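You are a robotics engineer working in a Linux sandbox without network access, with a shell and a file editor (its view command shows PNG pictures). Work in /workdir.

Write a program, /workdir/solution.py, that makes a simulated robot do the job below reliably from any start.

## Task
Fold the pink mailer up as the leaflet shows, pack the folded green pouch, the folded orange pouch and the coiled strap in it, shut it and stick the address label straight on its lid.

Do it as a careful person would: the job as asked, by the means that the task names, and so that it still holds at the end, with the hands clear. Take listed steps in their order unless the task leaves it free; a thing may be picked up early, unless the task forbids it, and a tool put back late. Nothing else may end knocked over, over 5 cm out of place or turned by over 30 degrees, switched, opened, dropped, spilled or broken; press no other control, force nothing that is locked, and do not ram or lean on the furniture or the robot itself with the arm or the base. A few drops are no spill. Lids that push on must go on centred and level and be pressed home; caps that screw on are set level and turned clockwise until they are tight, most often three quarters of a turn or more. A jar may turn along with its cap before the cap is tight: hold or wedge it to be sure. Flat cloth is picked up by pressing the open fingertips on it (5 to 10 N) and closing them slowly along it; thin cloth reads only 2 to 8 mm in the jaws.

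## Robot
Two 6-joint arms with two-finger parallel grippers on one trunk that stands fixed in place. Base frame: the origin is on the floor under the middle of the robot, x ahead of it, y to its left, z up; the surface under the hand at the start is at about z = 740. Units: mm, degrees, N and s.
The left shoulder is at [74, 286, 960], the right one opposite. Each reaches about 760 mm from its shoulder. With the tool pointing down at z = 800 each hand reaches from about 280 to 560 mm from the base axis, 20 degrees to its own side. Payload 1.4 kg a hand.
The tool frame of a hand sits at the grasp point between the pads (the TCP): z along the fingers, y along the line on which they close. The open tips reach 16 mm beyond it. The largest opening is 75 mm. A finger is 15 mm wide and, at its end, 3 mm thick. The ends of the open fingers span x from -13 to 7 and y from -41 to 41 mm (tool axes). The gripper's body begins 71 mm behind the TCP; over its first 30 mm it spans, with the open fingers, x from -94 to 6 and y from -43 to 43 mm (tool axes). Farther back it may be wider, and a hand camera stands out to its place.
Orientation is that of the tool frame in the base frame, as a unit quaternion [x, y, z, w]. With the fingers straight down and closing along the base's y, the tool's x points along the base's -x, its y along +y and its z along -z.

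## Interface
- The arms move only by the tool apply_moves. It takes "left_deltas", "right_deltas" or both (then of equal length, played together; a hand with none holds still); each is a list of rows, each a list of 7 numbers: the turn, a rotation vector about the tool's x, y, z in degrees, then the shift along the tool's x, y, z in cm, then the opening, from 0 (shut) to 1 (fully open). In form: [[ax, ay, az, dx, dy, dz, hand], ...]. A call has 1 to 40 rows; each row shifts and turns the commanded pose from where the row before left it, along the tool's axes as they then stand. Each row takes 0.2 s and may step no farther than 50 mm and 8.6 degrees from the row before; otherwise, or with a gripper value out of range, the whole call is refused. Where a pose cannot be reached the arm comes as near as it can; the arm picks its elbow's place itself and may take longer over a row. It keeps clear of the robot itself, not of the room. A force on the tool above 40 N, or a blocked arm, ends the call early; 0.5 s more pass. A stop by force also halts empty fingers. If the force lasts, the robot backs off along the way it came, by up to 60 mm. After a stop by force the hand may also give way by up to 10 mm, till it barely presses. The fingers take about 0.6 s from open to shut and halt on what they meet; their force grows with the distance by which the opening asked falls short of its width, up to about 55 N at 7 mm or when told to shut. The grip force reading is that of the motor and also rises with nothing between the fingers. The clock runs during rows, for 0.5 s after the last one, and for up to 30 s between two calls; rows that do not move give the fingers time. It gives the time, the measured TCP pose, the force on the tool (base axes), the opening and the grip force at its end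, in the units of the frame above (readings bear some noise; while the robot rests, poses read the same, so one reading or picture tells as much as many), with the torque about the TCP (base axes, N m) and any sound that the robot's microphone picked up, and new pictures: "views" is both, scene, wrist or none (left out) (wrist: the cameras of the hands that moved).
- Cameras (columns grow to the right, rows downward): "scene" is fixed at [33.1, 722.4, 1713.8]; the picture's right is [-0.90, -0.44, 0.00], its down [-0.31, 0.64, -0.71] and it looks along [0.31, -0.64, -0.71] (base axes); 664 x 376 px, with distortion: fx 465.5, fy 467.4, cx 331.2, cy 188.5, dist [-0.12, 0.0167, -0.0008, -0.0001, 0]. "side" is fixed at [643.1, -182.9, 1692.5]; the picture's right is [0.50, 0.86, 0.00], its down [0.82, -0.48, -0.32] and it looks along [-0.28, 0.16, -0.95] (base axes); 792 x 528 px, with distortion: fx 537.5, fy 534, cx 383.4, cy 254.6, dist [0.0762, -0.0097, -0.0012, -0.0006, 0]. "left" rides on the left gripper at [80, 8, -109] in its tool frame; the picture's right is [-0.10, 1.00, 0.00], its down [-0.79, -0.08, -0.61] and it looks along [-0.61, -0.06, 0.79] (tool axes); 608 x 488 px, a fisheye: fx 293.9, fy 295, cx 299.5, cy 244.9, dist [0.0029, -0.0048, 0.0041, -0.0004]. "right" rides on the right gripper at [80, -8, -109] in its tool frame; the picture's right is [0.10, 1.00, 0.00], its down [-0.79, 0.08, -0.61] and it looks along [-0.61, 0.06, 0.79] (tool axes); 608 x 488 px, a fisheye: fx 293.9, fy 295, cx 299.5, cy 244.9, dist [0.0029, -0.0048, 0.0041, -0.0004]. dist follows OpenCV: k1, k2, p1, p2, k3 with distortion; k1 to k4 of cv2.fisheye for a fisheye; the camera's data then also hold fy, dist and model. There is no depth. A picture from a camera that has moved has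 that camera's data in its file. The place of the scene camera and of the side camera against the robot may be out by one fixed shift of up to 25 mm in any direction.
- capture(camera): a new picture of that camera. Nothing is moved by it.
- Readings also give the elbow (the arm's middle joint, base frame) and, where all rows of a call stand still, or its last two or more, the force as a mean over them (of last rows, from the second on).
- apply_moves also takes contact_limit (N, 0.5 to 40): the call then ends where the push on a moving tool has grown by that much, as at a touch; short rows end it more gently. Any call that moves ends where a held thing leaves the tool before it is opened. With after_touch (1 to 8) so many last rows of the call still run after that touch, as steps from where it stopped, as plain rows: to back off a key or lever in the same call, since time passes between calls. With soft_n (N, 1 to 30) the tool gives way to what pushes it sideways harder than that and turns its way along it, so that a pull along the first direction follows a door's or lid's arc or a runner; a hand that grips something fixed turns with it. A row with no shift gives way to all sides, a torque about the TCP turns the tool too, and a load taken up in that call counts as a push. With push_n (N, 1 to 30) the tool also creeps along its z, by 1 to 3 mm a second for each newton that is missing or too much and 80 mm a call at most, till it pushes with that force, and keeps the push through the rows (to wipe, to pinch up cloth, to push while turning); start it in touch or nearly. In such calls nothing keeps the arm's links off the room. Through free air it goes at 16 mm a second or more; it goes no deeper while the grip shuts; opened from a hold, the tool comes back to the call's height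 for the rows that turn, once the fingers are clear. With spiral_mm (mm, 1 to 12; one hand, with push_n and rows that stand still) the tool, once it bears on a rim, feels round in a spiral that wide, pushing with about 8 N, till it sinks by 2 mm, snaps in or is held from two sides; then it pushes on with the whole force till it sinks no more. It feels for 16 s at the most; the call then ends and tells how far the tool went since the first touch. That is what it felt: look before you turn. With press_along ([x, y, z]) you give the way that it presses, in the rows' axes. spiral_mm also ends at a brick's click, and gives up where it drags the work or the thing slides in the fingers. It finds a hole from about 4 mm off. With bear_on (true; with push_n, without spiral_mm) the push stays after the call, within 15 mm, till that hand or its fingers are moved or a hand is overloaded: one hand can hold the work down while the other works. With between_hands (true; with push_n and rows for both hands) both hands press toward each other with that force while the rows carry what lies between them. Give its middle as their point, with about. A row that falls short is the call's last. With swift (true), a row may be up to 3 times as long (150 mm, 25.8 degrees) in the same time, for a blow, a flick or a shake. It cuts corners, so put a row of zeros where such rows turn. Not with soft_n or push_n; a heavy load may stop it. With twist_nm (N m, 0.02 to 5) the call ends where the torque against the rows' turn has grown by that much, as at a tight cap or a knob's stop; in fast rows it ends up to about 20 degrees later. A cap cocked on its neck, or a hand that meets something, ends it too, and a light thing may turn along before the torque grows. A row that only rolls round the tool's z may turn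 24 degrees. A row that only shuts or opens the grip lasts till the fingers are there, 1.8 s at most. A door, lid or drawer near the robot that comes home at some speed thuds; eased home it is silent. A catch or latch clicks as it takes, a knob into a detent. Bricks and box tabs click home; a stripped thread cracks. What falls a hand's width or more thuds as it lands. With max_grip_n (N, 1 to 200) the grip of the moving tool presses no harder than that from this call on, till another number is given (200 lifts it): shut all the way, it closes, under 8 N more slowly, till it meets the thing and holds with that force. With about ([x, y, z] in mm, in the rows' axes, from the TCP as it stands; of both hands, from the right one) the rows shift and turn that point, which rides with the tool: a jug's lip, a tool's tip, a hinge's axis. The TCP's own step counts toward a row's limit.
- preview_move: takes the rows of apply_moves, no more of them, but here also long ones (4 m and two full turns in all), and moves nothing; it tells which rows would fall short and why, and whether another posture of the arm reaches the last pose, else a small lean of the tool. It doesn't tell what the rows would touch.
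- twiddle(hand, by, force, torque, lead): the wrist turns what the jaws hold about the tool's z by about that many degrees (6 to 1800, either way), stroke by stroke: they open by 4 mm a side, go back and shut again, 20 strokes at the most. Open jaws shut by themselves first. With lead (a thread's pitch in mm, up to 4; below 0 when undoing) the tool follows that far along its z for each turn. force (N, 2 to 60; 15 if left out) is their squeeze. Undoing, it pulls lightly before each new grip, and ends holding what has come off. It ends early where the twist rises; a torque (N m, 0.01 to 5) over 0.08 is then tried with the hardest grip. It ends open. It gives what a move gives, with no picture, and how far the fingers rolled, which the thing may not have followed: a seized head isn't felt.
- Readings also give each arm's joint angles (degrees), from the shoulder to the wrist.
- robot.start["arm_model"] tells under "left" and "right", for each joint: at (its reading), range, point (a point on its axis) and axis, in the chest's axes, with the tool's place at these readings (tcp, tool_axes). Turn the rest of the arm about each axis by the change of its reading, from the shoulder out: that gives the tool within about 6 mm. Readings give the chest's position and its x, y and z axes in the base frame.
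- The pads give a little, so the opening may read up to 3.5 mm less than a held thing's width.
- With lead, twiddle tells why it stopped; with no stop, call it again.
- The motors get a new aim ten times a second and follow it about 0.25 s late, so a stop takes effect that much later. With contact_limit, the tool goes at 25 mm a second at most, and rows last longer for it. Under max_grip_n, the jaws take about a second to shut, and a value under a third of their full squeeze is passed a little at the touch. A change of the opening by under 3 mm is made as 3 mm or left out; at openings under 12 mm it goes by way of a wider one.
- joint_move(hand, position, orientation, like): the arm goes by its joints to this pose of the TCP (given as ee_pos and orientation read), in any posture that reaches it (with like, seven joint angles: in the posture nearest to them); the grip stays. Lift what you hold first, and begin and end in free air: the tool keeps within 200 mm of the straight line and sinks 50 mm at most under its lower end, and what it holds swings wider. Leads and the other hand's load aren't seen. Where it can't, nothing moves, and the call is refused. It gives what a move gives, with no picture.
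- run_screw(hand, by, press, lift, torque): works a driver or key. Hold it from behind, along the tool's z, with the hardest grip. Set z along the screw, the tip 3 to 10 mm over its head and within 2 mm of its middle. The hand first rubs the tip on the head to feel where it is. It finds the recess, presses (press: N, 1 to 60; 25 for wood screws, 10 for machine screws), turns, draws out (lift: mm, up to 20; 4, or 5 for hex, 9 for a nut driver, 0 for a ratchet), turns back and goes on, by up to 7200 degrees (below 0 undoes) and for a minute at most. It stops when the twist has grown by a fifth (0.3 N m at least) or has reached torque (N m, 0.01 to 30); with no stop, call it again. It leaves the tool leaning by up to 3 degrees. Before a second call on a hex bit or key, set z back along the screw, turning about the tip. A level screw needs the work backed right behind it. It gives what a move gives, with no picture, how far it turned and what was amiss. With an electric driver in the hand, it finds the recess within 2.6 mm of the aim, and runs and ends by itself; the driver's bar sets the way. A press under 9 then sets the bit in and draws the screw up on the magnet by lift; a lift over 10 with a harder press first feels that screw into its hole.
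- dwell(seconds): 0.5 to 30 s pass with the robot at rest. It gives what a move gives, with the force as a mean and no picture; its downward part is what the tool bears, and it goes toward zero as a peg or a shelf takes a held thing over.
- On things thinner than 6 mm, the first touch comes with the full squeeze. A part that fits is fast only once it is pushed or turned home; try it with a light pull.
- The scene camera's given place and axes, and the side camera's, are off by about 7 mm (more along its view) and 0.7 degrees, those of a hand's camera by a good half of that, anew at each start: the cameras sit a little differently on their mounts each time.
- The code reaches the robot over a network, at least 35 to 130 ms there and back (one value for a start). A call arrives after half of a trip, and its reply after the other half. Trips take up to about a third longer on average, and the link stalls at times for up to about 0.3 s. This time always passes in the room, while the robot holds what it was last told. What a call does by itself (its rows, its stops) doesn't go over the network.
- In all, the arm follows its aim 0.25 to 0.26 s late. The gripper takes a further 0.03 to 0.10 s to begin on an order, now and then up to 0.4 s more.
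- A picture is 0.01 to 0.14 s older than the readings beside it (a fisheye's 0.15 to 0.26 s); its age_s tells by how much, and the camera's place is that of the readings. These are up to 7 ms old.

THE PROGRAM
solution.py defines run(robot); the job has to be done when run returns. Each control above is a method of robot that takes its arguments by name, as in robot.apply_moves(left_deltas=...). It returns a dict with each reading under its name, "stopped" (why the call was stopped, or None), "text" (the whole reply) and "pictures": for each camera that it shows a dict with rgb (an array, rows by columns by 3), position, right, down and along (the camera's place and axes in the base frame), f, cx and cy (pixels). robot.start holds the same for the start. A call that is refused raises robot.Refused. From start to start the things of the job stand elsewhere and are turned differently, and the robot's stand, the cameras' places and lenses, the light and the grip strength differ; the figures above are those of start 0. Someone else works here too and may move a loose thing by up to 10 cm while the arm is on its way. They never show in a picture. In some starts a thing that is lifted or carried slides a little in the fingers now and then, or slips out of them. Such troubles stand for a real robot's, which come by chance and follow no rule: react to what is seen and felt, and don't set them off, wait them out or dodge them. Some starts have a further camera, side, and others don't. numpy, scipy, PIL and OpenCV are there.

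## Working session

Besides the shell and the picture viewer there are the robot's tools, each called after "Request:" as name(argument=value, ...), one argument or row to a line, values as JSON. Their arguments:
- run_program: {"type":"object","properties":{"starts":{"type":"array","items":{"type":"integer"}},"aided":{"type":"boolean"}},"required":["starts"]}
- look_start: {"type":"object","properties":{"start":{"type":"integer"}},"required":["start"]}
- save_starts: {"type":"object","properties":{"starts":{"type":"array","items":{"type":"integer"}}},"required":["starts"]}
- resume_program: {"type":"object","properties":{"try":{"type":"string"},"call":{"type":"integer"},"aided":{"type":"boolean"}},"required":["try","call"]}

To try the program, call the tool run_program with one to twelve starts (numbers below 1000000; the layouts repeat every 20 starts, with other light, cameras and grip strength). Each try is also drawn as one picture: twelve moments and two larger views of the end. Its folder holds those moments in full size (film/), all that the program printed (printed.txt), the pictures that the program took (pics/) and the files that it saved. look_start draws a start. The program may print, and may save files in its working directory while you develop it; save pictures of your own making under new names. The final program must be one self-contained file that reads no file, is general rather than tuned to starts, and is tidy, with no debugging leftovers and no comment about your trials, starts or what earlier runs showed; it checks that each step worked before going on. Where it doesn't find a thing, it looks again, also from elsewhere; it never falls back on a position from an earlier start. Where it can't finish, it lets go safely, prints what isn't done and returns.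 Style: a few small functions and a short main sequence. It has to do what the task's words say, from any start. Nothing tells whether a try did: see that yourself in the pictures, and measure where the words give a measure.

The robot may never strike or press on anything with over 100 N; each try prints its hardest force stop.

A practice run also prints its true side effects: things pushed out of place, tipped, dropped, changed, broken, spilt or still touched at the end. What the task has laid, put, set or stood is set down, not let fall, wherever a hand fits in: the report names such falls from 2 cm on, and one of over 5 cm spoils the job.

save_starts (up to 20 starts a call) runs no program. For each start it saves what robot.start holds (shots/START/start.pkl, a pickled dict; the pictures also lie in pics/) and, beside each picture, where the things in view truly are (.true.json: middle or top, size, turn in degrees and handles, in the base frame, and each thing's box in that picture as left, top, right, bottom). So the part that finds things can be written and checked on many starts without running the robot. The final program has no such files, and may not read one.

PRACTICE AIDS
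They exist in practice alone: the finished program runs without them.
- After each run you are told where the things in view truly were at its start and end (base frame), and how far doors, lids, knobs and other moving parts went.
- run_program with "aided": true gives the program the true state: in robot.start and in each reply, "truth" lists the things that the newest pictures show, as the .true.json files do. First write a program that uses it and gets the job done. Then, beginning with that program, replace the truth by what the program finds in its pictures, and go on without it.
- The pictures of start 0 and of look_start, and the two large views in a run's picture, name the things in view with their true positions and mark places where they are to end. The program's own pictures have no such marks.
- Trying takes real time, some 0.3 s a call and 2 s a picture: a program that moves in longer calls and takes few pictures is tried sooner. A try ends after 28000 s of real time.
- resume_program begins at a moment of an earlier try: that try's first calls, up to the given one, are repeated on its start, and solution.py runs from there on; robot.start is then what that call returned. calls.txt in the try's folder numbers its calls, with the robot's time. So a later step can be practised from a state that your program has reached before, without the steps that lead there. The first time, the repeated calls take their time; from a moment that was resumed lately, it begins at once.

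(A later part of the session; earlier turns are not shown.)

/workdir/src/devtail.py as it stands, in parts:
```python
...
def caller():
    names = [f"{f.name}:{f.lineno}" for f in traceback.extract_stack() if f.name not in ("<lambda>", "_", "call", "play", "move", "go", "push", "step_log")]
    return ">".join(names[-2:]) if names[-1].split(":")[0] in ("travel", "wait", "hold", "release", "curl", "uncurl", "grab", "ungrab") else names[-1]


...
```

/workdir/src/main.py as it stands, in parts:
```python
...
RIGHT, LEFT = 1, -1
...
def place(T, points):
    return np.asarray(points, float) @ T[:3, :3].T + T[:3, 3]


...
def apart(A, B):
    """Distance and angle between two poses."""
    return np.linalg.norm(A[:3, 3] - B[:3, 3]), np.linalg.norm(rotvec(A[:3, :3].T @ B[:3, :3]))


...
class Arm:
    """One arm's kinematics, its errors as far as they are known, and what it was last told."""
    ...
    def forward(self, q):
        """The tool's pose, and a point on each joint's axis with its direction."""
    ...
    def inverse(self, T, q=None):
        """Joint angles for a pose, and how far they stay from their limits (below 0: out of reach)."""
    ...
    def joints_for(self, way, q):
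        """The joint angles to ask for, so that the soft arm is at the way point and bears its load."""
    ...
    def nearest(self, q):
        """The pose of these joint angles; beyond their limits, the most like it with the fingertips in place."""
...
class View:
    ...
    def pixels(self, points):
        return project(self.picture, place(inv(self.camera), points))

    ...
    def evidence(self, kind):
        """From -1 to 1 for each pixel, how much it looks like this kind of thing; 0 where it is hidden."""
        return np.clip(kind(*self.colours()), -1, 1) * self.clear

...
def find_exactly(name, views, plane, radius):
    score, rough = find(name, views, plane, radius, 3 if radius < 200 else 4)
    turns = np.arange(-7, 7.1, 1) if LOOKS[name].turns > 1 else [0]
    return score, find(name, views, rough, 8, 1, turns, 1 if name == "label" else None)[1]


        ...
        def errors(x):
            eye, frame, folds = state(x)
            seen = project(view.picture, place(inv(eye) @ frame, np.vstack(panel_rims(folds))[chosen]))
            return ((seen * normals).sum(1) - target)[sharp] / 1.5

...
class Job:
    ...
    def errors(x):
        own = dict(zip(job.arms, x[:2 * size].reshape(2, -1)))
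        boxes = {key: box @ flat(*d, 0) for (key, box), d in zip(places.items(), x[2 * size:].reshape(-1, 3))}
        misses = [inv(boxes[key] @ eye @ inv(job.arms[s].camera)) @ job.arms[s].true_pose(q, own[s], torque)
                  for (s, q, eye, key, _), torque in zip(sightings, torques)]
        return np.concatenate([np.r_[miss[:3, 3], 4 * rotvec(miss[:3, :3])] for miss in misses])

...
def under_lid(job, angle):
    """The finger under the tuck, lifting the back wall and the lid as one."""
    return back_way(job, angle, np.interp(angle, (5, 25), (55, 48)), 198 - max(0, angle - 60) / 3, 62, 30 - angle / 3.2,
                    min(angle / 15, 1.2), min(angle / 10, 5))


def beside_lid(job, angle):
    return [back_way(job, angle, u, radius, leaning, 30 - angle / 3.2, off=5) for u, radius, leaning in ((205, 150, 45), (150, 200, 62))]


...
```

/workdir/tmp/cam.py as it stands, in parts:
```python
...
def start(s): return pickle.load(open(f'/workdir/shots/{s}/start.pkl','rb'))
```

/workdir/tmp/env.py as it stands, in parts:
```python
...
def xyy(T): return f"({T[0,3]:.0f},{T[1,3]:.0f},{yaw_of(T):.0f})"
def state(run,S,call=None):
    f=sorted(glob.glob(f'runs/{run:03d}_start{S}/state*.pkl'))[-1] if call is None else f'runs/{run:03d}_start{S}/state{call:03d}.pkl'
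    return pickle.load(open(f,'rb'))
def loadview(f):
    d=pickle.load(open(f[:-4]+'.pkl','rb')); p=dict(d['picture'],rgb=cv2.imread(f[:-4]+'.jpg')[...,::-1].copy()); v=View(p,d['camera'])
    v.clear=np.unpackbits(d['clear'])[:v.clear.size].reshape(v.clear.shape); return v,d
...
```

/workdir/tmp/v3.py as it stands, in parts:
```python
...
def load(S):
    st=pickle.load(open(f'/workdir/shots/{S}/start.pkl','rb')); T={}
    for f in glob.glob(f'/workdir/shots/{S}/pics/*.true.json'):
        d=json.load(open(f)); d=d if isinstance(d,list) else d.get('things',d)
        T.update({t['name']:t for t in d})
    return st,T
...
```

Request:
run_program(
  starts=[1,3,9],
  aided=true,
)

```text
start 1: the program ran to its end; ended at 360 s after 237 calls; force stops 1, the hardest at 47 N; side effects: none; picture: runs/071_start1/film.png
truly, at the start (base frame, mm): pink mailer middle [390.0, 30.0, 741.0], turned -79.0 degrees; folded green pouch middle [590.0, -368.0, 749.0], turned -75.0 degrees; pink mailer inside top [394.0, 31.0, 743.0], turned -79.0 degrees; folded orange pouch middle [447.0, -394.0, 749.0], turned 95.0 degrees; coiled strap middle [584.0, -140.0, 749.0], turned -96.0 degrees; address label middle [617.0, 230.0, 815.0], turned -74.0 degrees; pink mailer left inner wall middle [353.0, 220.0, 741.0], turned to 0.0 degrees (shut 90.0, open 0.0); pink mailer left wall top middle [359.0, 188.0, 741.0], turned to 0.0 degrees (shut 90.0, open 0.0); pink mailer left outer wall middle [366.0, 154.0, 741.0], turned to -0.0 degrees (shut 90.0, open 0.0); pink mailer left front ear middle [283.0, 129.0, 741.0], turned to -0.0 degrees (shut 90.0, open 0.0); pink mailer left back ear middle [452.0, 162.0, 741.0], turned to 0.0 degrees (shut 90.0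, open 0.0); pink mailer left lid wing middle [539.0, 168.0, 741.0], turned to 0.0 degrees (shut 90.0, open 0.0)
truly, at the end (base frame, mm): pink mailer middle [368.0, 16.0, 742.0], turned -82.0 degrees; folded green pouch middle [590.0, -368.0, 749.0], turned -75.0 degrees; pink mailer inside top [372.0, 16.0, 743.0], turned -82.0 degrees; folded orange pouch middle [447.0, -394.0, 749.0], turned 95.0 degrees; coiled strap middle [327.0, -328.0, 749.0], turned -70.0 degrees; address label middle [617.0, 230.0, 815.0], turned -74.0 degrees; pink mailer left inner wall middle [340.0, 207.0, 745.0], turned to 8.1 degrees (shut 90.0, open 0.0); pink mailer right front ear middle [300.0, -113.0, 742.0], turned to 0.0 degrees (shut 90.0, open 0.0); pink mailer right inner wall middle [395.0, -174.0, 753.0], turned to 22.2 degrees (shut 90.0, open 0.0); pink mailer left wall top middle [345.0, 174.0, 742.0], turned to -1.4 degrees (shut 90.0, open 0.0); pink mailer right wall top middle [390.0, -143.0, 742.0], turned to -0.2 degrees (shut 90.0, open 0.0); pink mailer right outer wall middle [386.0, -110.0, 742.0], turned to 0.0 degrees (shut 90.0, open 0.0); pink mailer left outer wall middle [350.0, 141.0, 742.0], turned to 0.1 degrees (shut 90.0, open 0.0); pink mailer left front ear middle [266.0, 120.0, 742.0], turned to 1.2 degrees (shut 90.0, open 0.0); pink mailer left back ear middle [433.0, 144.0, 754.0], turned to 0.3 degrees (shut 90.0, open 0.0); pink mailer right back ear middle [466.0, -89.0, 754.0], turned to 0.0 degrees (shut 90.0, open 0.0)
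truly, parts that move: pink mailer left inner wall turns from 90 (shut) to 0 (open) degrees: 0 at the start, -0.2 to 27.6 on the way, 8.1 at the end; pink mailer left wall top turns from 90 (shut) to 0 (open) degrees: 0 at the start, -1.6 to 12.6 on the way, -1.4 at the end; pink mailer left outer wall turns from 90 (shut) to 0 (open) degrees: -0 at the start, -0.1 to 1.6 on the way, 0.1 at the end; pink mailer left front ear turns from 90 (shut) to 0 (open) degrees: -0 at the start, -0 to 1.4 on the way, 1.2 at the end; pink mailer left back ear turns from 90 (shut) to 0 (open) degrees: 0 at the start, 0 to 6.4 on the way, 0.3 at the end; pink mailer left lid wing turns from 90 (shut) to 0 (open) degrees: 0 at the start, 0 to 0 on the way, 0 at the end; pink mailer right inner wall turns from 90 (shut) to 0 (open) degrees: 0 at the start, 0 to 48.3 on the way, 22.2 at the end; pink mailer right wall top turns from 90 (shut) to 0 (open) degrees: 0 at the start, -0.2 to 2.4 on the way, -0.2 at the end
set the strap aside: could not grip the strap
fold the back wall: stopped in row 11 (right hand): the force on the tool passed its limit at 47 N (the readings are from after the stop); the commanded pose is now the measured one
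Stopped: a pose is out of reach. Not done: fold walls, fold sides, pack, close mailer, label mailer.

start 3: the program ran to its end; ended at 207 s after 155 calls; force stops 0; side effects: none; picture: runs/071_start3/film.png
truly, at the start (base frame, mm): pink mailer middle [331.0, 190.0, 741.0], turned -98.0 degrees; folded green pouch middle [597.0, -19.0, 749.0], turned 33.0 degrees; pink mailer inside top [335.0, 189.0, 743.0], turned -98.0 degrees; folded orange pouch middle [414.0, -257.0, 749.0], turned 73.0 degrees; coiled strap middle [288.0, -168.0, 749.0], turned -82.0 degrees; address label middle [636.0, 461.0, 815.0], turned -56.0 degrees; pink mailer right inner wall middle [303.0, -2.0, 741.0], turned to 0.0 degrees (shut 90.0, open 0.0); pink mailer right wall top middle [308.0, 31.0, 741.0], turned to 0.0 degrees (shut 90.0, open 0.0); pink mailer right outer wall middle [312.0, 64.0, 741.0], turned to -0.0 degrees (shut 90.0, open 0.0); pink mailer right back ear middle [399.0, 61.0, 741.0], turned to 0.0 degrees (shut 90.0, open 0.0); pink mailer front wall middle [245.0, 202.0, 741.0], turned to 0.0 degrees (shut 90.0, open 0.0); pink mailer right front ear middle [229.0, 86.0, 741.0], turned to -0.0 degrees (shut 90.0, open 0.0); pink mailer right lid wing middle [487.0, 58.0, 741.0], turned to 0.0 degrees (shut 90.0, open 0.0); pink mailer left front ear middle [264.0, 318.0, 741.0], turned to -0.0 degrees (shut 90.0, open 0.0); pink mailer back wall middle [417.0, 177.0, 741.0], turned to -0.0 degrees (shut 90.0, open 0.0); pink mailer left outer wall middle [350.0, 315.0, 741.0], turned to -0.0 degrees (shut 90.0, open 0.0)
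truly, at the end (base frame, mm): pink mailer middle [389.0, 31.0, 742.0], turned -97.0 degrees; folded green pouch middle [519.0, -324.0, 749.0], turned 29.0 degrees; pink mailer inside top [393.0, 31.0, 743.0], turned -97.0 degrees; folded orange pouch middle [400.0, -320.0, 749.0], turned 28.0 degrees; coiled strap middle [354.0, -417.0, 749.0], turned -135.0 degrees; address label middle [636.0, 461.0, 815.0], turned -56.0 degrees; pink mailer right inner wall middle [366.0, -161.0, 742.0], turned to 0.0 degrees (shut 90.0, open 0.0); pink mailer left front ear middle [318.0, 158.0, 742.0], turned to 0.0 degrees (shut 90.0, open 0.0); pink mailer right wall top middle [370.0, -128.0, 742.0], turned to 0.0 degrees (shut 90.0, open 0.0); pink mailer right outer wall middle [374.0, -94.0, 742.0], turned to 0.0 degrees (shut 90.0, open 0.0); pink mailer right front ear middle [290.0, -75.0, 742.0], turned to 0.0 degrees (shut 90.0, open 0.0); pink mailer left wall top middle [409.0, 191.0, 741.0], turned to 0.0 degrees (shut 90.0, open 0.0); pink mailer left inner wall middle [413.0, 224.0, 742.0], turned to 0.0 degrees (shut 90.0, open 0.0); pink mailer left outer wall middle [405.0, 157.0, 742.0], turned to -0.0 degrees (shut 90.0, open 0.0); pink mailer right back ear middle [460.0, -96.0, 742.0], turned to 0.0 degrees (shut 90.0, open 0.0); pink mailer front wall middle [303.0, 42.0, 742.0], turned to -0.0 degrees (shut 90.0, open 0.0)
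truly, parts that move: pink mailer right inner wall turns from 90 (shut) to 0 (open) degrees: 0 at the start, 0 to 0 on the way, 0 at the end; pink mailer right wall top turns from 90 (shut) to 0 (open) degrees: 0 at the start, 0 to 0 on the way, 0 at the end; pink mailer right outer wall turns from 90 (shut) to 0 (open) degrees: -0 at the start, -0 to -0 on the way, 0 at the end; pink mailer right back ear turns from 90 (shut) to 0 (open) degrees: 0 at the start, 0 to 0 on the way, 0 at the end; pink mailer front wall turns from 90 (shut) to 0 (open) degrees: 0 at the start, 0 to 0 on the way, -0 at the end; pink mailer right front ear turns from 90 (shut) to 0 (open) degrees: -0 at the start, -0 to -0 on the way, 0 at the end; pink mailer right lid wing turns from 90 (shut) to 0 (open) degrees: 0 at the start, 0 to 0 on the way, 0 at the end; pink mailer left front ear turns from 90 (shut) to 0 (open) degrees: -0 at the start, -0 to -0 on the way, 0 at the end
Stopped: could not slide the blank. Not done: make room, fold walls, fold sides, pack, close mailer, label mailer.

start 9: the program ran to its end; ended at 199 s after 151 calls; force stops 0; side effects: none; picture: runs/071_start9/film.png
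truly, at the start (base frame, mm): pink mailer middle [310.0, 214.0, 741.0], turned -94.0 degrees; folded green pouch middle [414.0, -67.0, 749.0], turned -103.0 degrees; pink mailer inside top [314.0, 214.0, 743.0], turned -94.0 degrees; folded orange pouch middle [514.0, -87.0, 749.0], turned 99.0 degrees; coiled strap middle [216.0, -46.0, 749.0], turned -65.0 degrees; address label middle [409.0, 485.0, 815.0], turned -86.0 degrees; pink mailer right inner wall middle [296.0, 21.0, 741.0], turned to 0.0 degrees (shut 90.0, open 0.0); pink mailer front wall middle [224.0, 220.0, 741.0], turned to 0.0 degrees (shut 90.0, open 0.0); pink mailer left outer wall middle [320.0, 340.0, 741.0], turned to -0.0 degrees (shut 90.0, open 0.0); pink mailer right wall top middle [298.0, 54.0, 741.0], turned to 0.0 degrees (shut 90.0, open 0.0); pink mailer back wall middle [397.0, 207.0, 741.0], turned to -0.0 degrees (shut 90.0, open 0.0); pink mailer left front ear middle [234.0, 337.0, 741.0], turned to -0.0 degrees (shut 90.0, open 0.0); pink mailer left back ear middle [404.0, 325.0, 741.0], turned to 0.0 degrees (shut 90.0, open 0.0); pink mailer left wall top middle [322.0, 374.0, 741.0], turned to 0.0 degrees (shut 90.0, open 0.0); pink mailer right outer wall middle [301.0, 88.0, 741.0], turned to -0.0 degrees (shut 90.0, open 0.0); pink mailer right front ear middle [216.0, 103.0, 741.0], turned to -0.0 degrees (shut 90.0, open 0.0)
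truly, at the end (base frame, mm): pink mailer middle [338.0, 20.0, 742.0], turned -91.0 degrees; folded green pouch middle [391.0, -326.0, 749.0], turned -154.0 degrees; pink mailer inside top [342.0, 20.0, 743.0], turned -91.0 degrees; folded orange pouch middle [518.0, -322.0, 749.0], turned -153.0 degrees; coiled strap middle [366.0, -434.0, 749.0], turned -82.0 degrees; address label middle [409.0, 485.0, 815.0], turned -86.0 degrees; pink mailer right inner wall middle [333.0, -174.0, 742.0], turned to 0.0 degrees (shut 90.0, open 0.0); pink mailer left wall top middle [342.0, 180.0, 742.0], turned to 0.0 degrees (shut 90.0, open 0.0); pink mailer right wall top middle [334.0, -141.0, 742.0], turned to 0.0 degrees (shut 90.0, open 0.0); pink mailer left inner wall middle [343.0, 213.0, 742.0], turned to 0.0 degrees (shut 90.0, open 0.0); pink mailer left outer wall middle [341.0, 146.0, 742.0], turned to -0.0 degrees (shut 90.0, open 0.0); pink mailer right outer wall middle [335.0, -107.0, 742.0], turned to -0.0 degrees (shut 90.0, open 0.0); pink mailer left front ear middle [255.0, 139.0, 742.0], turned to 0.0 degrees (shut 90.0, open 0.0); pink mailer right front ear middle [249.0, -95.0, 742.0], turned to 0.0 degrees (shut 90.0, open 0.0); pink mailer right back ear middle [420.0, -100.0, 742.0], turned to 0.0 degrees (shut 90.0, open 0.0); pink mailer left back ear middle [427.0, 135.0, 742.0], turned to 0.0 degrees (shut 90.0, open 0.0)
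truly, parts that move: pink mailer right inner wall turns from 90 (shut) to 0 (open) degrees: 0 at the start, 0 to 0 on the way, 0 at the end; pink mailer front wall turns from 90 (shut) to 0 (open) degrees: 0 at the start, 0 to 0 on the way, -0 at the end; pink mailer left outer wall turns from 90 (shut) to 0 (open) degrees: -0 at the start, -0 to -0 on the way, -0 at the end; pink mailer right wall top turns from 90 (shut) to 0 (open) degrees: 0 at the start, 0 to 0 on the way, 0 at the end; pink mailer back wall turns from 90 (shut) to 0 (open) degrees: -0 at the start, -0 to -0 on the way, -0 at the end; pink mailer left front ear turns from 90 (shut) to 0 (open) degrees: -0 at the start, -0 to -0 on the way, 0 at the end; pink mailer left back ear turns from 90 (shut) to 0 (open) degrees: 0 at the start, 0 to 0.1 on the way, 0 at the end; pink mailer left wall top turns from 90 (shut) to 0 (open) degrees: 0 at the start, 0 to 0 on the way, 0 at the end
Stopped: could not slide the blank. Not done: make room, fold walls, fold sides, pack, close mailer, label mailer.
```

```bash
cd /workdir; for S in 1 3 9; do echo == $S; cut -c1-230 runs/071_start$S/log.txt | grep -v "find .*pouch\|find strap 0.[5-9]\|find label"; done
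```

```text
== 1
  4     2 find mailer 0.70 (388,24,-78) err(6,-3,1)
  4     2 CALIBRATE
 40    44  solve [0.7 1.8 1.8 0.3 0.3 0.3 0.5 0.4 1.2 0.7 0.9] (389,18,-82) err(12,-3,-3) [-5.5  2.1  2.7] [-3.2  0.4  0.2]
 60    67 stations (385,0,-90) (385,0,-90)
 60    67 SET_ASIDE strap
 72    78  TROUBLE could not grip the strap
 84    91 look (386,22,-81) err(7,-5,-2)
 84    91 SET_ASIDE strap
 90   101  picked strap 0.53 (599,-154,0) err(12,16,96) (599,-154,180) (22, 0, 0, 75) 34.0
100   112 look (386,22,-81) err(8,-5,-2)
100   112 SLIDE_BLANK
109   126  look (388,13,-87) err(9,-2,-2)
109   126 CALIBRATE
145   170  solve [0.9 1.6 0.6 1.4 0.7 0.6 0.9 0.8 1.2 1.  0.5] (389,12,-87) err(11,-1,-2) [-5.5  2.1  2.7] [-3.2  0.4  0.2]
146   175 CURL_SIDE 1
163   215  look (388,17,-87) err(9,-2,-2) Rinn=25
163   215 CURL_SIDE -1
180   255  look (390,15,-87) err(13,-1,-2) Linn=10
180   255 LIFT_BACK
200   300  look (387,25,-83) err(7,-4,-2) back=33 Linn=11
200   300 BEND_BACK
207   319  .. caller:1994 ['stopped in row 11 (right hand): the force on the tool passed its limit at 47 N (the readings are from after the stop); the commanded pose is now the measured one']
207   319  TROUBLE stopped in row 11 (right hand): the force on the tool passed its limit at 47 N (the readings are from after the stop); the commanded pose is now the measured one
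214   328 .. caller:1994 ['right hand out of reach, approached as far as the arm can: row 6 (row 6: joint 4 at its end (1 is at the shoulder); short by 5.0 mm and 3.0 degrees)']
216   330 .. caller:1994 ['right hand out of reach, approached as far as the arm can: row 2 (row 2: joint 4 at its end (1 is at the shoulder); short by 5.0 mm and 3.0 degrees)']
218   336 .. caller:1994 ['right hand out of reach, approached as far as the arm can: row 23 (row 23: joint 4 at its end (1 is at the shoulder); short by 2.0 mm and 3.0 degrees)']
220   338 .. caller:1994 ["right hand out of reach, approached as far as the arm can: row 2 (row 2: the arm can't take that pose from this posture; short by 2.0 mm and 3.0 degrees)"]
222   340 .. caller:1994 ["right hand out of reach, approached as far as the arm can: row 1 (row 1: the arm can't take that pose from this posture; short by 6.0 mm and 6.0 degrees)"]
224   341 .. caller:1994 ["right hand out of reach, approached as far as the arm can: row 1 (row 1: the arm can't take that pose from this posture; short by 4.0 mm and 4.0 degrees)"]
226   343 .. caller:1994 ["right hand out of reach, approached as far as the arm can: row 1 (row 1: the arm can't take that pose from this posture; short by 2.0 mm and 4.0 degrees)"]
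237   360 END cpu 10 (387,25,-83) err(-6,20,-1) Rinn=25
== 3
  4     4 find mailer 0.79 (324,192,-96) err(-1,-7,2)
  4     4 CALIBRATE
 40    48  solve [0.6 0.2 0.9 0.7 0.9 0.6 0.9 0.6 0.7 0.4 1. ] (324,186,-99) err(5,-6,-1) [ 1.3  2.2 -5.3] [-2.6  1.4  0.7]
 60    71 stations (395,0,-90) (405,0,-90)
 60    71 SET_ASIDE orange pouch
 66    82  picked orange pouch 0.72 (403,-259,72) err(-5,10,-1) (403,-259,-108) (14, 10, 0, 75) 45.4
 72    88 SET_ASIDE strap
 78    98  picked strap 0.67 (277,-170,0) err(0,-11,82) (277,-170,-120) (14, 0, 0, 75) 38.2
 84   104 SET_ASIDE green pouch
 90   114  picked green pouch 0.77 (605,-14,32) err(10,0,-1) (605,-14,-148) (22, 22, 0, 75) 45.6
100   126 look (323,186,-99) err(5,-8,-1)
100   126 SLIDE_BLANK
109   145  look (377,62,-99) err(6,-8,-1)
109   145 SLIDE_BLANK
118   158  look (383,42,-98) err(5,-9,-1)
118   158 SLIDE_BLANK
127   171  look (380,28,-98) err(5,-9,-1)
127   171 SLIDE_BLANK
136   185  look (380,28,-98) err(5,-9,-1)
136   185 SLIDE_BLANK
145   198  look (379,28,-97) err(5,-10,-0)
155   207 END cpu 7 (379,28,-97) err(5,-10,-0)
== 9
  4     4 find mailer 0.73 (308,216,-96) err(-2,-2,-2)
  4     4 CALIBRATE
 40    46  solve [0.5 0.4 0.4 1.  0.5 0.6 0.4 0.4 0.6 0.5 0.3] (303,206,-96) err(9,-6,-2) [ 5.2 -1.1  0.2] [-3.7 -0.1  1.9]
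 60    69 stations (335,0,-90) (405,-15,-90)
 60    69 SET_ASIDE orange pouch
 66    80  picked orange pouch 0.74 (504,-103,97) err(-14,13,-2) (504,-103,97) (14, 10, 0, 75) 45.5
 72    88 SET_ASIDE green pouch
 78    98  picked green pouch 0.74 (399,-77,74) err(13,-12,177) (399,-77,-106) (14, 10, 0, 75) 45.5
 84   105 SET_ASIDE strap
 90   114  picked strap 0.84 (202,-53,0) err(0,-16,65) (202,-53,-160) (-16, 0, 0, 75) 39.5
100   127 look (300,206,-95) err(8,-9,-1)
100   127 SLIDE_BLANK
109   146  fit 47 0.22 (324,24,-85)
111   147  look (319,90,-100) err(10,-9,-1)
111   147 SLIDE_BLANK
120   160  look (325,31,-95) err(10,-12,-1)
120   160 SLIDE_BLANK
129   173  look (325,24,-93) err(8,-12,-1)
129   173 SLIDE_BLANK
138   185  look (326,15,-92) err(9,-13,-1)
138   185 SLIDE_BLANK
147   197  look (325,11,-93) err(9,-13,-2)
151   199 END cpu 7 (325,11,-93) err(9,-13,-2)
```

```bash
cd /workdir; sed -i 's/if f.name not in ("<lambda>", "_", "call"/if f.name not in ("caller", "<lambda>", "_", "call"/' src/devtail.py; cat > tmp/tr.sh <<'EOF'
#!/bin/bash
# tr.sh run start from to
awk -v a=$3 -v b=$4 '$1+0>=a && $1+0<=b && $1 ~ /^[0-9]+$/' /workdir/runs/$1_start$2/trace.txt | sed -E 's/ +/ /g; s/\[ /[/g; s/ \]/]/g; s/-0([] ])/0\1/g; s/ > caller:[0-9]+//' | cut -c1-${W:-210}
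EOF
chmod +x tmp/tr.sh; tmp/tr.sh 071 3 100 127; echo; tmp/tr.sh 071 1 60 72;  tmp/tr.sh 071 1 84 92
```

```text
100 126 look (323,186,-99) err(5,-8,-1)
100 126 SLIDE_BLANK
101 128 | r [117 119 92] e[-1 -1 2] 0d F[4 -4 -1] g0.0 | 
102 131 | l [-118 119 90] e[0 -1 0] 0d F[1 -4 0] g0.0 | 
103 132 | r [115 120 20] e[-3 0 5] 1d F[2 -2 1] g0.0 | l [-118 122 17] e[0 2 2] 1d F[1 -3 1] g0.0 | 
104 139 | r [236 229 5] e[-21 -5 5] 4d F[1 -3 2] g0.0 | l [62 204 4] e[10 2 4] 2d F[-1 -3 5] g0.0 | box=(386, 66, -98, 0)
105 141 | r [116 116 85] e[-2 -4 -5] 1d F[0 -1 -1] g0.0 | l [-116 116 85] e[2 -4 -5] 1d F[0 0 -2] g0.0 | 
106 142 | l [-172 -68 140] e[3 2 0] 0d F[0 2 1] g0.0 | 
107 144 | r [173 -71 138] e[-2 -1 -2] 1d F[0 2 1] g0.0 | 
108 145 | r [175 -71 138] e[0 -1 -2] 0d F[0 0 0] g0.0 | 
109 145 look (377,62,-99) err(6,-8,-1)
109 145 SLIDE_BLANK
110 146 | r [118 118 92] e[0 -2 2] 0d F[3 -4 0] g0.0 | 
111 148 | l [-120 120 90] e[-2 0 0] 1d F[-1 -4 0] g0.0 | 
112 149 | r [118 119 20] e[0 -1 5] 0d F[0 1 1] g0.0 | l [-118 121 17] e[0 1 2] 0d F[0 2 0] g0.0 | 
113 152 | r [130 152 4] e[-13 -9 4] 3d F[1 -1 3] g0.0 | l [-62 131 4] e[1 1 4] 1d F[-2 2 2] g0.0 | box=(394, 46, -98, 0)
114 154 | r [117 117 86] e[-1 -3 -4] 1d F[0 -1 -2] g0.0 | l [-118 118 86] e[0 -2 -4] 1d F[1 -1 -1] g0.0 | box=(393, 45, -97, 0)
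115 156 | l [-173 -68 139] e[2 2 -1] 1d F[0 1 0] g0.0 | 
116 158 | r [175 -67 141] e[0 3 1] 1d F[-1 2 0] g0.0 | 
117 158 | r [176 -69 140] e[1 1 0] 0d F[0 1 0] g0.0 | 
118 158 look (383,42,-98) err(5,-9,-1)
118 158 SLIDE_BLANK
119 160 | r [119 118 90] e[1 -2 0] 1d F[3 -5 0] g0.0 | 
120 162 | l [-118 118 90] e[0 -2 0] 0d F[-1 -4 0] g0.0 | 
121 163 | r [119 120 18] e[1 0 3] 1d F[-2 2 0] g0.0 | l [-117 122 19] e[1 2 4] 1d F[-1 -3 0] g0.0 | 
122 165 | r [119 122 2] e[-8 -29 2] 5d F[2 -5 6] g0.0 | l [-72 122 3] e[8 0 3] 1d F[0 -1 2] g0.0 | box=(389, 35, -99, 0)
123 168 | r [116 117 86] e[-2 -3 -4] 1d F[1 -1 -1] g0.0 | l [-117 118 85] e[1 -2 -5] 0d F[1 4 -1] g0.0 | box=(390, 32, -97, 0)
124 169 | l [-173 -70 141] e[2 0 1] 0d F[1 2 0] g0.0 | 
125 171 | r [175 -69 139] e[0 1 -1] 0d F[-1 3 1] g0.0 | 
126 171 | r [175 -70 138] e[0 0 -2] 0d F[0 1 1] g0.0 | 
127 171 look (380,28,-98) err(5,-9,-1)
127 171 SLIDE_BLANK

 60 67 | l [-389 -21 208] e[0 1 -2] 0d F[1 0 0] g75.1 | 
 60 67 find green pouch 0.77 (566,-388,96) err(13,-28,171)
 60 67 find orange pouch 0.58 (426,-408,96) err(-12,22,1)
 60 67 find strap 0.77 (574,-160,0) err(21,-8,96)
 60 67 find label 0.66 (622,208,-72) err(23,-1,2)
 60 67 stations (385,0,-90) (385,0,-90)
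 60 67 SET_ASIDE strap
 61 71 | r [202 165 84] e[0 4 4] 2d F[0 -3 0] g75.1 | 
 62 71 | r [202 162 88] e[1 1 7] 1d F[0 -4 1] g75.1 | 
 64 73 | r [202 203 76] e[1 -2 -6] 1d F[-1 2 -1] g75.1 | 
 65 74 | r [202 206 75] e[1 0 -8] 1d F[-1 6 1] g75.1 | 
 67 75 | r [196 140 77] e[0 1 -3] 0d F[-1 -1 -1] g75.1 | 
 68 76 | r [196 140 78] e[0 1 -3] 0d F[-1 1 0] g75.1 | 
 70 78 | r [203 171 89] e[-1 2 9] 2d F[0 -4 0] g75.1 | 
 71 78 | r [204 164 75] e[0 -5 -5] 0d F[0 -2 1] g75.1 | 
 72 78 TROUBLE could not grip the strap
 84 91 look (386,22,-81) err(7,-5,-2)
 84 91 SET_ASIDE strap
 85 94 | r [196 203 86] e[-3 3 4] 1d F[0 -3 0] g75.1 | 
 86 95 | r [198 194 76] e[-2 -6 -6] 1d F[-1 -1 1] g75.1 | 
 88 96 | r [206 179 13] e[0 -5 -13] 2d F[-2 8 -2] g75.1 | 
 89 97 | r [206 179 3] e[0 -5 -4] 1d F[-1 2 3] g74.7 | 
 90 101 | r [206 184 7] e[0 0 0] 0d F[1 0 0] g34.0 | 
 90 101 picked strap 0.53 (599,-154,0) err(12,16,96) (599,-154,180) (22, 0, 0, 75) 34.0
 91 102 | r [206 182 26] e[0 -2 -7] 1d F[-1 2 -1] g34.0 | 
 92 104 | r [333 -109 30] e[0 -1 -3] 0d F[-1 3 -1] g34.0 | 
```

```bash
cd /workdir; tmp/tr.sh 071 1 146 212
```

```text
146 175 | r [170 -78 140] e[-2 0 0] 0d F[0 3 1] g0.0 | 
146 175 CURL_SIDE 1
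147 177 | r [186 1 69] e[-2 1 2] 1d F[0 1 0] g75.1 | 
148 178 | r [186 2 13] e[-3 2 4] 0d F[-1 0 1] g75.1 | 
149 181 | r [189 -1 -5] e[1 -1 -5] 2d F[-3 1 22] g74.7 | 
150 183 | r [189 -2 -5] e[4 -2 -6] 2d F[1 -1 22] g72.5 | box=(389, 22, -85, 0)
151 188 | r [181 -1 13] e[0 -1 -10] 1d F[2 -2 19] g56.6 | Rinn=37 box=(390, 26, -85, 0)
152 190 | r [181 -1 13] e[0 -1 -10] 1d F[1 -1 20] g56.6 | 
153 193 | r [185 1 82] e[4 1 -2] 1d F[1 -2 0] g75.1 | Rinn=16
154 195 | r [188 -1 67] e[0 -1 -1] 0d F[-1 2 0] g75.1 | 
155 196 | r [188 1 13] e[-1 1 3] 1d F[2 0 1] g75.1 | 
156 198 | r [191 -1 -5] e[3 -1 -5] 2d F[-1 0 22] g74.7 | 
157 200 | r [190 -2 -5] e[4 -2 -6] 2d F[0 -1 23] g72.9 | box=(390, 25, -85, 0)
158 206 | r [179 -1 14] e[-2 -1 -10] 1d F[0 1 20] g57.0 | Rinn=48 Rtop=2 box=(390, 26, -85, 0)
159 208 | r [179 -1 14] e[-2 -1 -10] 1d F[1 1 20] g57.0 | 
160 211 | r [183 1 82] e[2 1 -1] 1d F[-1 1 -1] g75.1 | Rinn=23 Rtop=0
161 214 | r [171 -79 140] e[0 -1 0] 1d F[0 1 0] g0.0 | 
162 215 | r [171 -79 140] e[0 -1 0] 0d F[-1 1 0] g0.0 | 
163 215 look (388,17,-87) err(9,-2,-2) Rinn=25
163 215 CURL_SIDE -1
164 217 | l [-189 0 68] e[-1 0 1] 0d F[-1 -4 0] g75.1 | 
165 218 | l [-190 2 12] e[-1 2 2] 0d F[1 0 2] g75.1 | 
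166 220 | l [-192 2 -1] e[-4 2 -1] 2d F[1 1 24] g74.7 | 
167 223 | l [-191 1 -1] e[-6 1 -2] 2d F[-1 0 26] g72.5 | box=(390, 27, -85, 0)
168 228 | l [-174 0 15] e[6 0 -8] 2d F[-1 -1 23] g54.4 | Ltop=1
169 230 | l [-175 1 15] e[6 1 -8] 2d F[1 -1 22] g54.4 | 
170 233 | l [-183 2 82] e[-2 2 -2] 1d F[0 -1 -2] g75.1 | 
171 234 | l [-188 0 66] e[0 0 -2] 0d F[1 3 0] g75.1 | 
172 236 | l [-189 0 11] e[0 0 1] 0d F[0 0 1] g75.1 | 
173 238 | l [-192 0 -1] e[-3 0 -2] 2d F[3 2 25] g74.4 | 
174 240 | l [-191 0 -1] e[-6 0 -2] 2d F[-1 1 26] g72.5 | box=(390, 28, -85, 0)
175 246 | l [-179 0 17] e[1 0 -6] 1d F[0 1 21] g61.8 | Linn=27 Ltop=13
176 248 | l [-179 0 17] e[1 0 -6] 0d F[-1 0 21] g61.4 | Linn=28 Ltop=12
177 251 | l [-183 2 81] e[-2 2 -3] 1d F[0 -1 0] g75.1 | Linn=10 Ltop=0
178 254 | l [-178 -61 140] e[0 1 0] 0d F[0 3 0] g0.0 | 
179 255 | l [-178 -61 140] e[0 1 0] 1d F[-1 0 0] g0.0 | 
180 255 look (390,15,-87) err(13,-1,-2) Linn=10
180 255 LIFT_BACK
181 258 | r [187 178 92] e[-3 -1 4] 1d F[1 2 0] g0.0 | 
182 259 | r [127 248 31] e[2 -2 2] 1d F[1 -4 2] g0.0 | 
183 261 | l [-111 85 70] e[-1 -1 2] 1d F[-3 -6 -1] g74.7 | 
184 262 | l [-111 87 13] e[-1 2 3] 1d F[2 5 -1] g74.7 | 
185 264 | l [-111 86 -1] e[-1 0 -2] 1d F[-1 -6 24] g74.4 | 
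186 267 | l [-111 84 -2] e[-1 5 -3] 1d F[1 1 24] g64.0 | box=(391, 28, -85, 0)
187 273 | l [-111 82 2] e[-1 2 -3] 0d F[1 3 23] g61.8 | Lbe=6 back=7 box=(392, 28, -85, 0)
188 275 | r [66 257 14] e[10 3 2] 1d F[1 6 -1] g0.0 | 
189 278 | l [-113 80 64] e[-3 1 -2] 1d F[1 1 0] g74.7 | Lbe=1 lid=2 Lout=1 back=3 box=(388, 30, -83, 1)
190 280 | l [-52 -34 91] e[-2 1 0] 0d F[-2 0 -1] g0.0 | Lfe=1
191 281 | l [-52 -35 19] e[-2 0 4] 1d F[-1 -2 2] g0.0 | 
192 283 | l [-56 -36 3] e[-6 -1 0] 2d F[-2 -2 25] g0.0 | front=1 lid=3 back=4 box=(387, 31, -83, 0)
193 287 | r [54 99 184] e[6 4 -5] 2d F[2 -2 0] g0.0 | Lout=0 back=75 lid=11 box=(390, 33, -81, 0)
194 288 | r [54 99 184] e[6 4 -5] 2d F[1 2 -1] g0.0 | 
195 293 | r [203 189 67] e[-2 -2 -1] 1d F[0 -3 0] g0.0 | back=33
196 296 | l [-52 -35 87] e[-2 0 -3] 1d F[0 0 0] g0.0 | 
197 297 | l [-178 -59 139] e[0 3 -1] 1d F[1 1 1] g0.0 | 
198 299 | r [171 -77 143] e[0 1 3] 0d F[0 2 0] g0.0 | 
199 300 | r [171 -77 143] e[0 1 3] 0d F[1 1 0] g0.0 | 
200 300 look (387,25,-83) err(7,-4,-2) back=33 Linn=11
200 300 BEND_BACK
201 303 | l [-153 -15 90] e[-1 0 0] 0d F[0 0 0] g0.0 | 
202 304 | l [-153 -13 17] e[-1 2 2] 1d F[0 1 1] g0.0 | 
203 306 | l [-157 -16 0] e[-5 -1 -3] 1d F[-2 -2 23] g0.0 | 
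204 309 | r [205 178 96] e[0 1 5] 1d F[-1 -4 1] g0.0 | 
205 311 | r [51 234 64] e[2 -5 -14] 2d F[1 -2 -1] g0.0 | Lout=2 lid=1 box=(390, 33, -81, 2)
206 316 | r [36 97 173] e[-12 46 -16] 42d F[2 0 1] g0.0 | Lout=0 Lbe=0 lid=0 back=31 box=(390, 33, -81, 0)
207 319 .. caller:1994 ['stopped in row 11 (right hand): the force on the tool passed its limit at 47 N (the readings are from after the stop); the commanded pose is now the measured one']
207 319 | r [-3 68 95] e[-13 100 -2] 70d F[0 1 0] g0.0 | l [-152 -19 4] e[0 -4 2] 2d F[0 0 0] g0.0 | back=23 lid=-2 Rwing=-2 box=(368, 26, -81, 0)
207 319 TROUBLE stopped in row 11 (right hand): the force on the tool passed its limit at 47 N (the readings are from after the stop); the commanded pose is now the measured one
211 322 | r [33 77 121] e[-13 -3 25] 4d F[-2 0 4] g0.0 | Linn=8 Ltop=-1 back=25 box=(365, 15, -83, 0)
212 323 | r [39 85 101] e[-7 5 2] 6d F[0 3 -1] g0.0 | box=(368, 15, -82, 0)
```

```bash
cd /workdir; cat > tmp/q6.py <<'EOF'
exec(open('/workdir/tmp/env.py').read())
job,_,_=state(71,1,200); print(xyy(job.box),job.angles['back'])
arm=job.arms[RIGHT]; q=arm.inverse(beside_lid(job,38)[0].pose)[0]
for w in [beside_lid(job,23)[1]]+[under_lid(job,a) for a in range(23,96,10)]:
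    q=arm.joints_for(w,q); q0,m=arm.inverse(w.pose,q); print(q.round(),round(m),np.round(apart(arm.forward(q)[0],w.pose)),np.round(apart(arm.nearest(q),arm.forward(q)[0])))
print(arm.errors.round(1))
EOF
python tmp/q6.py; sed -n 200,209p runs/071_start1/calls.txt | cut -c1-200; ls runs/071_start1 | tr '\n' ' ' | cut -c1-600
```

```text
(387,25,-83) 33.40020158400905
[ 7. 89. 14. 39. 37. 31.] -99 [27.  2.] [0. 0.]
[17. 90. 12. 31. 41. 42.] 11 [34.  3.] [0. 0.]
[17. 91.  3. 42. 39. 40.] 0 [32.  2.] [0. 0.]
[17. 92. -5. 53. 37. 38.] -8 [31.  2.] [0. 1.]
[ 17.  93. -14.  64.  35.  35.] -17 [29.  2.] [1. 2.]
[ 17.  95. -23.  76.  34.  32.] -26 [27.  2.] [1. 4.]
[ 18.  98. -33.  87.  33.  29.] -36 [24.  1.] [ 6. 29.]
[ 18. 101. -41.  97.  32.  26.] -44 [22.  2.] [13. 23.]
[ 19. 104. -49. 106.  31.  22.] -52 [20.  2.] [54. 43.]
[-2.8 -0.1 -0.1  2.7 -2.4 -1.6 -2.8  0.4  1.6 -0.   0.2 -0.1  1.2 -0.1 -2.  -0.1 -1.4  0.   0.1  0.   0.7  0.5  0. ]
200 300.2 s capture
201 302.6 s apply_moves
202 303.8 s apply_moves
203 306.2 s apply_moves
204 308.8 s apply_moves
205 310.8 s apply_moves
206 316.2 s apply_moves
207 319.0 s apply_moves
208 319.1 s capture
209 319.1 s capture
calls.txt film film.png log.txt pics printed.txt solution.py start.pkl state000.pkl state004.pkl state060.pkl state084.pkl state100.pkl state109.pkl state146.pkl state163.pkl state180.pkl state200.pkl trace.txt v008_right.jpg v008_right.pkl v011_right.jpg v011_right.pkl v014_right.jpg v014_right.pkl v017_right.jpg v017_right.pkl v020_right.jpg v020_right.pkl v024_left.jpg v024_left.pkl v027_left.jpg v027_left.pkl v030_left.jpg v030_left.pkl v033_left.jpg v033_left.pkl v036_left.jpg v036_left.pkl v040_right.jpg v040_right.pkl v043_right.jpg v043_right.pkl v046_right.jpg v046_right.pkl v049_righ
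```

```bash
cd /workdir; cat tmp/mont.py; cat > tmp/q6.py <<'EOF'
exec(open('/workdir/tmp/env.py').read())
ims=[]
for n in (63,66,69,87):
    v,d=loadview(glob.glob(f'runs/071_start1/v{n:03d}_*.jpg')[0]); sc,T=find_exactly('strap',[v],d['things']['strap'],130); print(n,sc,xyy(T),xyy(d['things']['strap']))
    im=v.picture['rgb'][...,::-1].copy(); im[v.clear==0]=im[v.clear==0]//4*3
    p=v.pixels(place(T,[[0,0,12]]))[0]; cv2.circle(im,tuple(np.int32(p)),4,(0,255,0),-1)
    ev=cv2.cvtColor(np.uint8(127+127*v.evidence(navy)),cv2.COLOR_GRAY2BGR); ims.append(np.vstack([im[60:420,100:500],ev[60:420,100:500]]))
cv2.imwrite('tmp/o.png',np.hstack(ims))
arm=Arm(pickle.load(open('shots/1/start.pkl','rb')),1)
for e in range(0,30,3):
    _,p,_=arm.forward(np.array([0,60,e,40,90,0.])); print(e,np.linalg.norm(p[3]-p[1]).round(1),end='; ')
EOF
python tmp/q6.py
```

```text
import cv2,numpy as np,sys
def mont(ims,cols,w=None):
    h0,w0=ims[0].shape[:2]
    if w is None: w=w0
    h=int(h0*w/w0)
    ims=[cv2.resize(i,(w,h),interpolation=cv2.INTER_AREA if w<i.shape[1] else cv2.INTER_CUBIC) for i in ims]
    while len(ims)%cols: ims.append(np.zeros_like(ims[0]))
    return np.vstack([np.hstack(ims[i:i+cols]) for i in range(0,len(ims),cols)])
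63 0.5828745365142822 (622,-151,0) (578,-158,0)
66 0.6773990988731384 (555,-156,0) (622,-151,0)
69 0.7698224186897278 (586,-159,0) (555,-156,0)
87 0.7774367332458496 (599,-154,0) (614,-145,0)
0 512.6; 3 514.0; 6 515.1; 9 515.8; 12 516.2; 15 516.2; 18 515.9; 21 515.2; 24 514.2; 27 512.8; 
```

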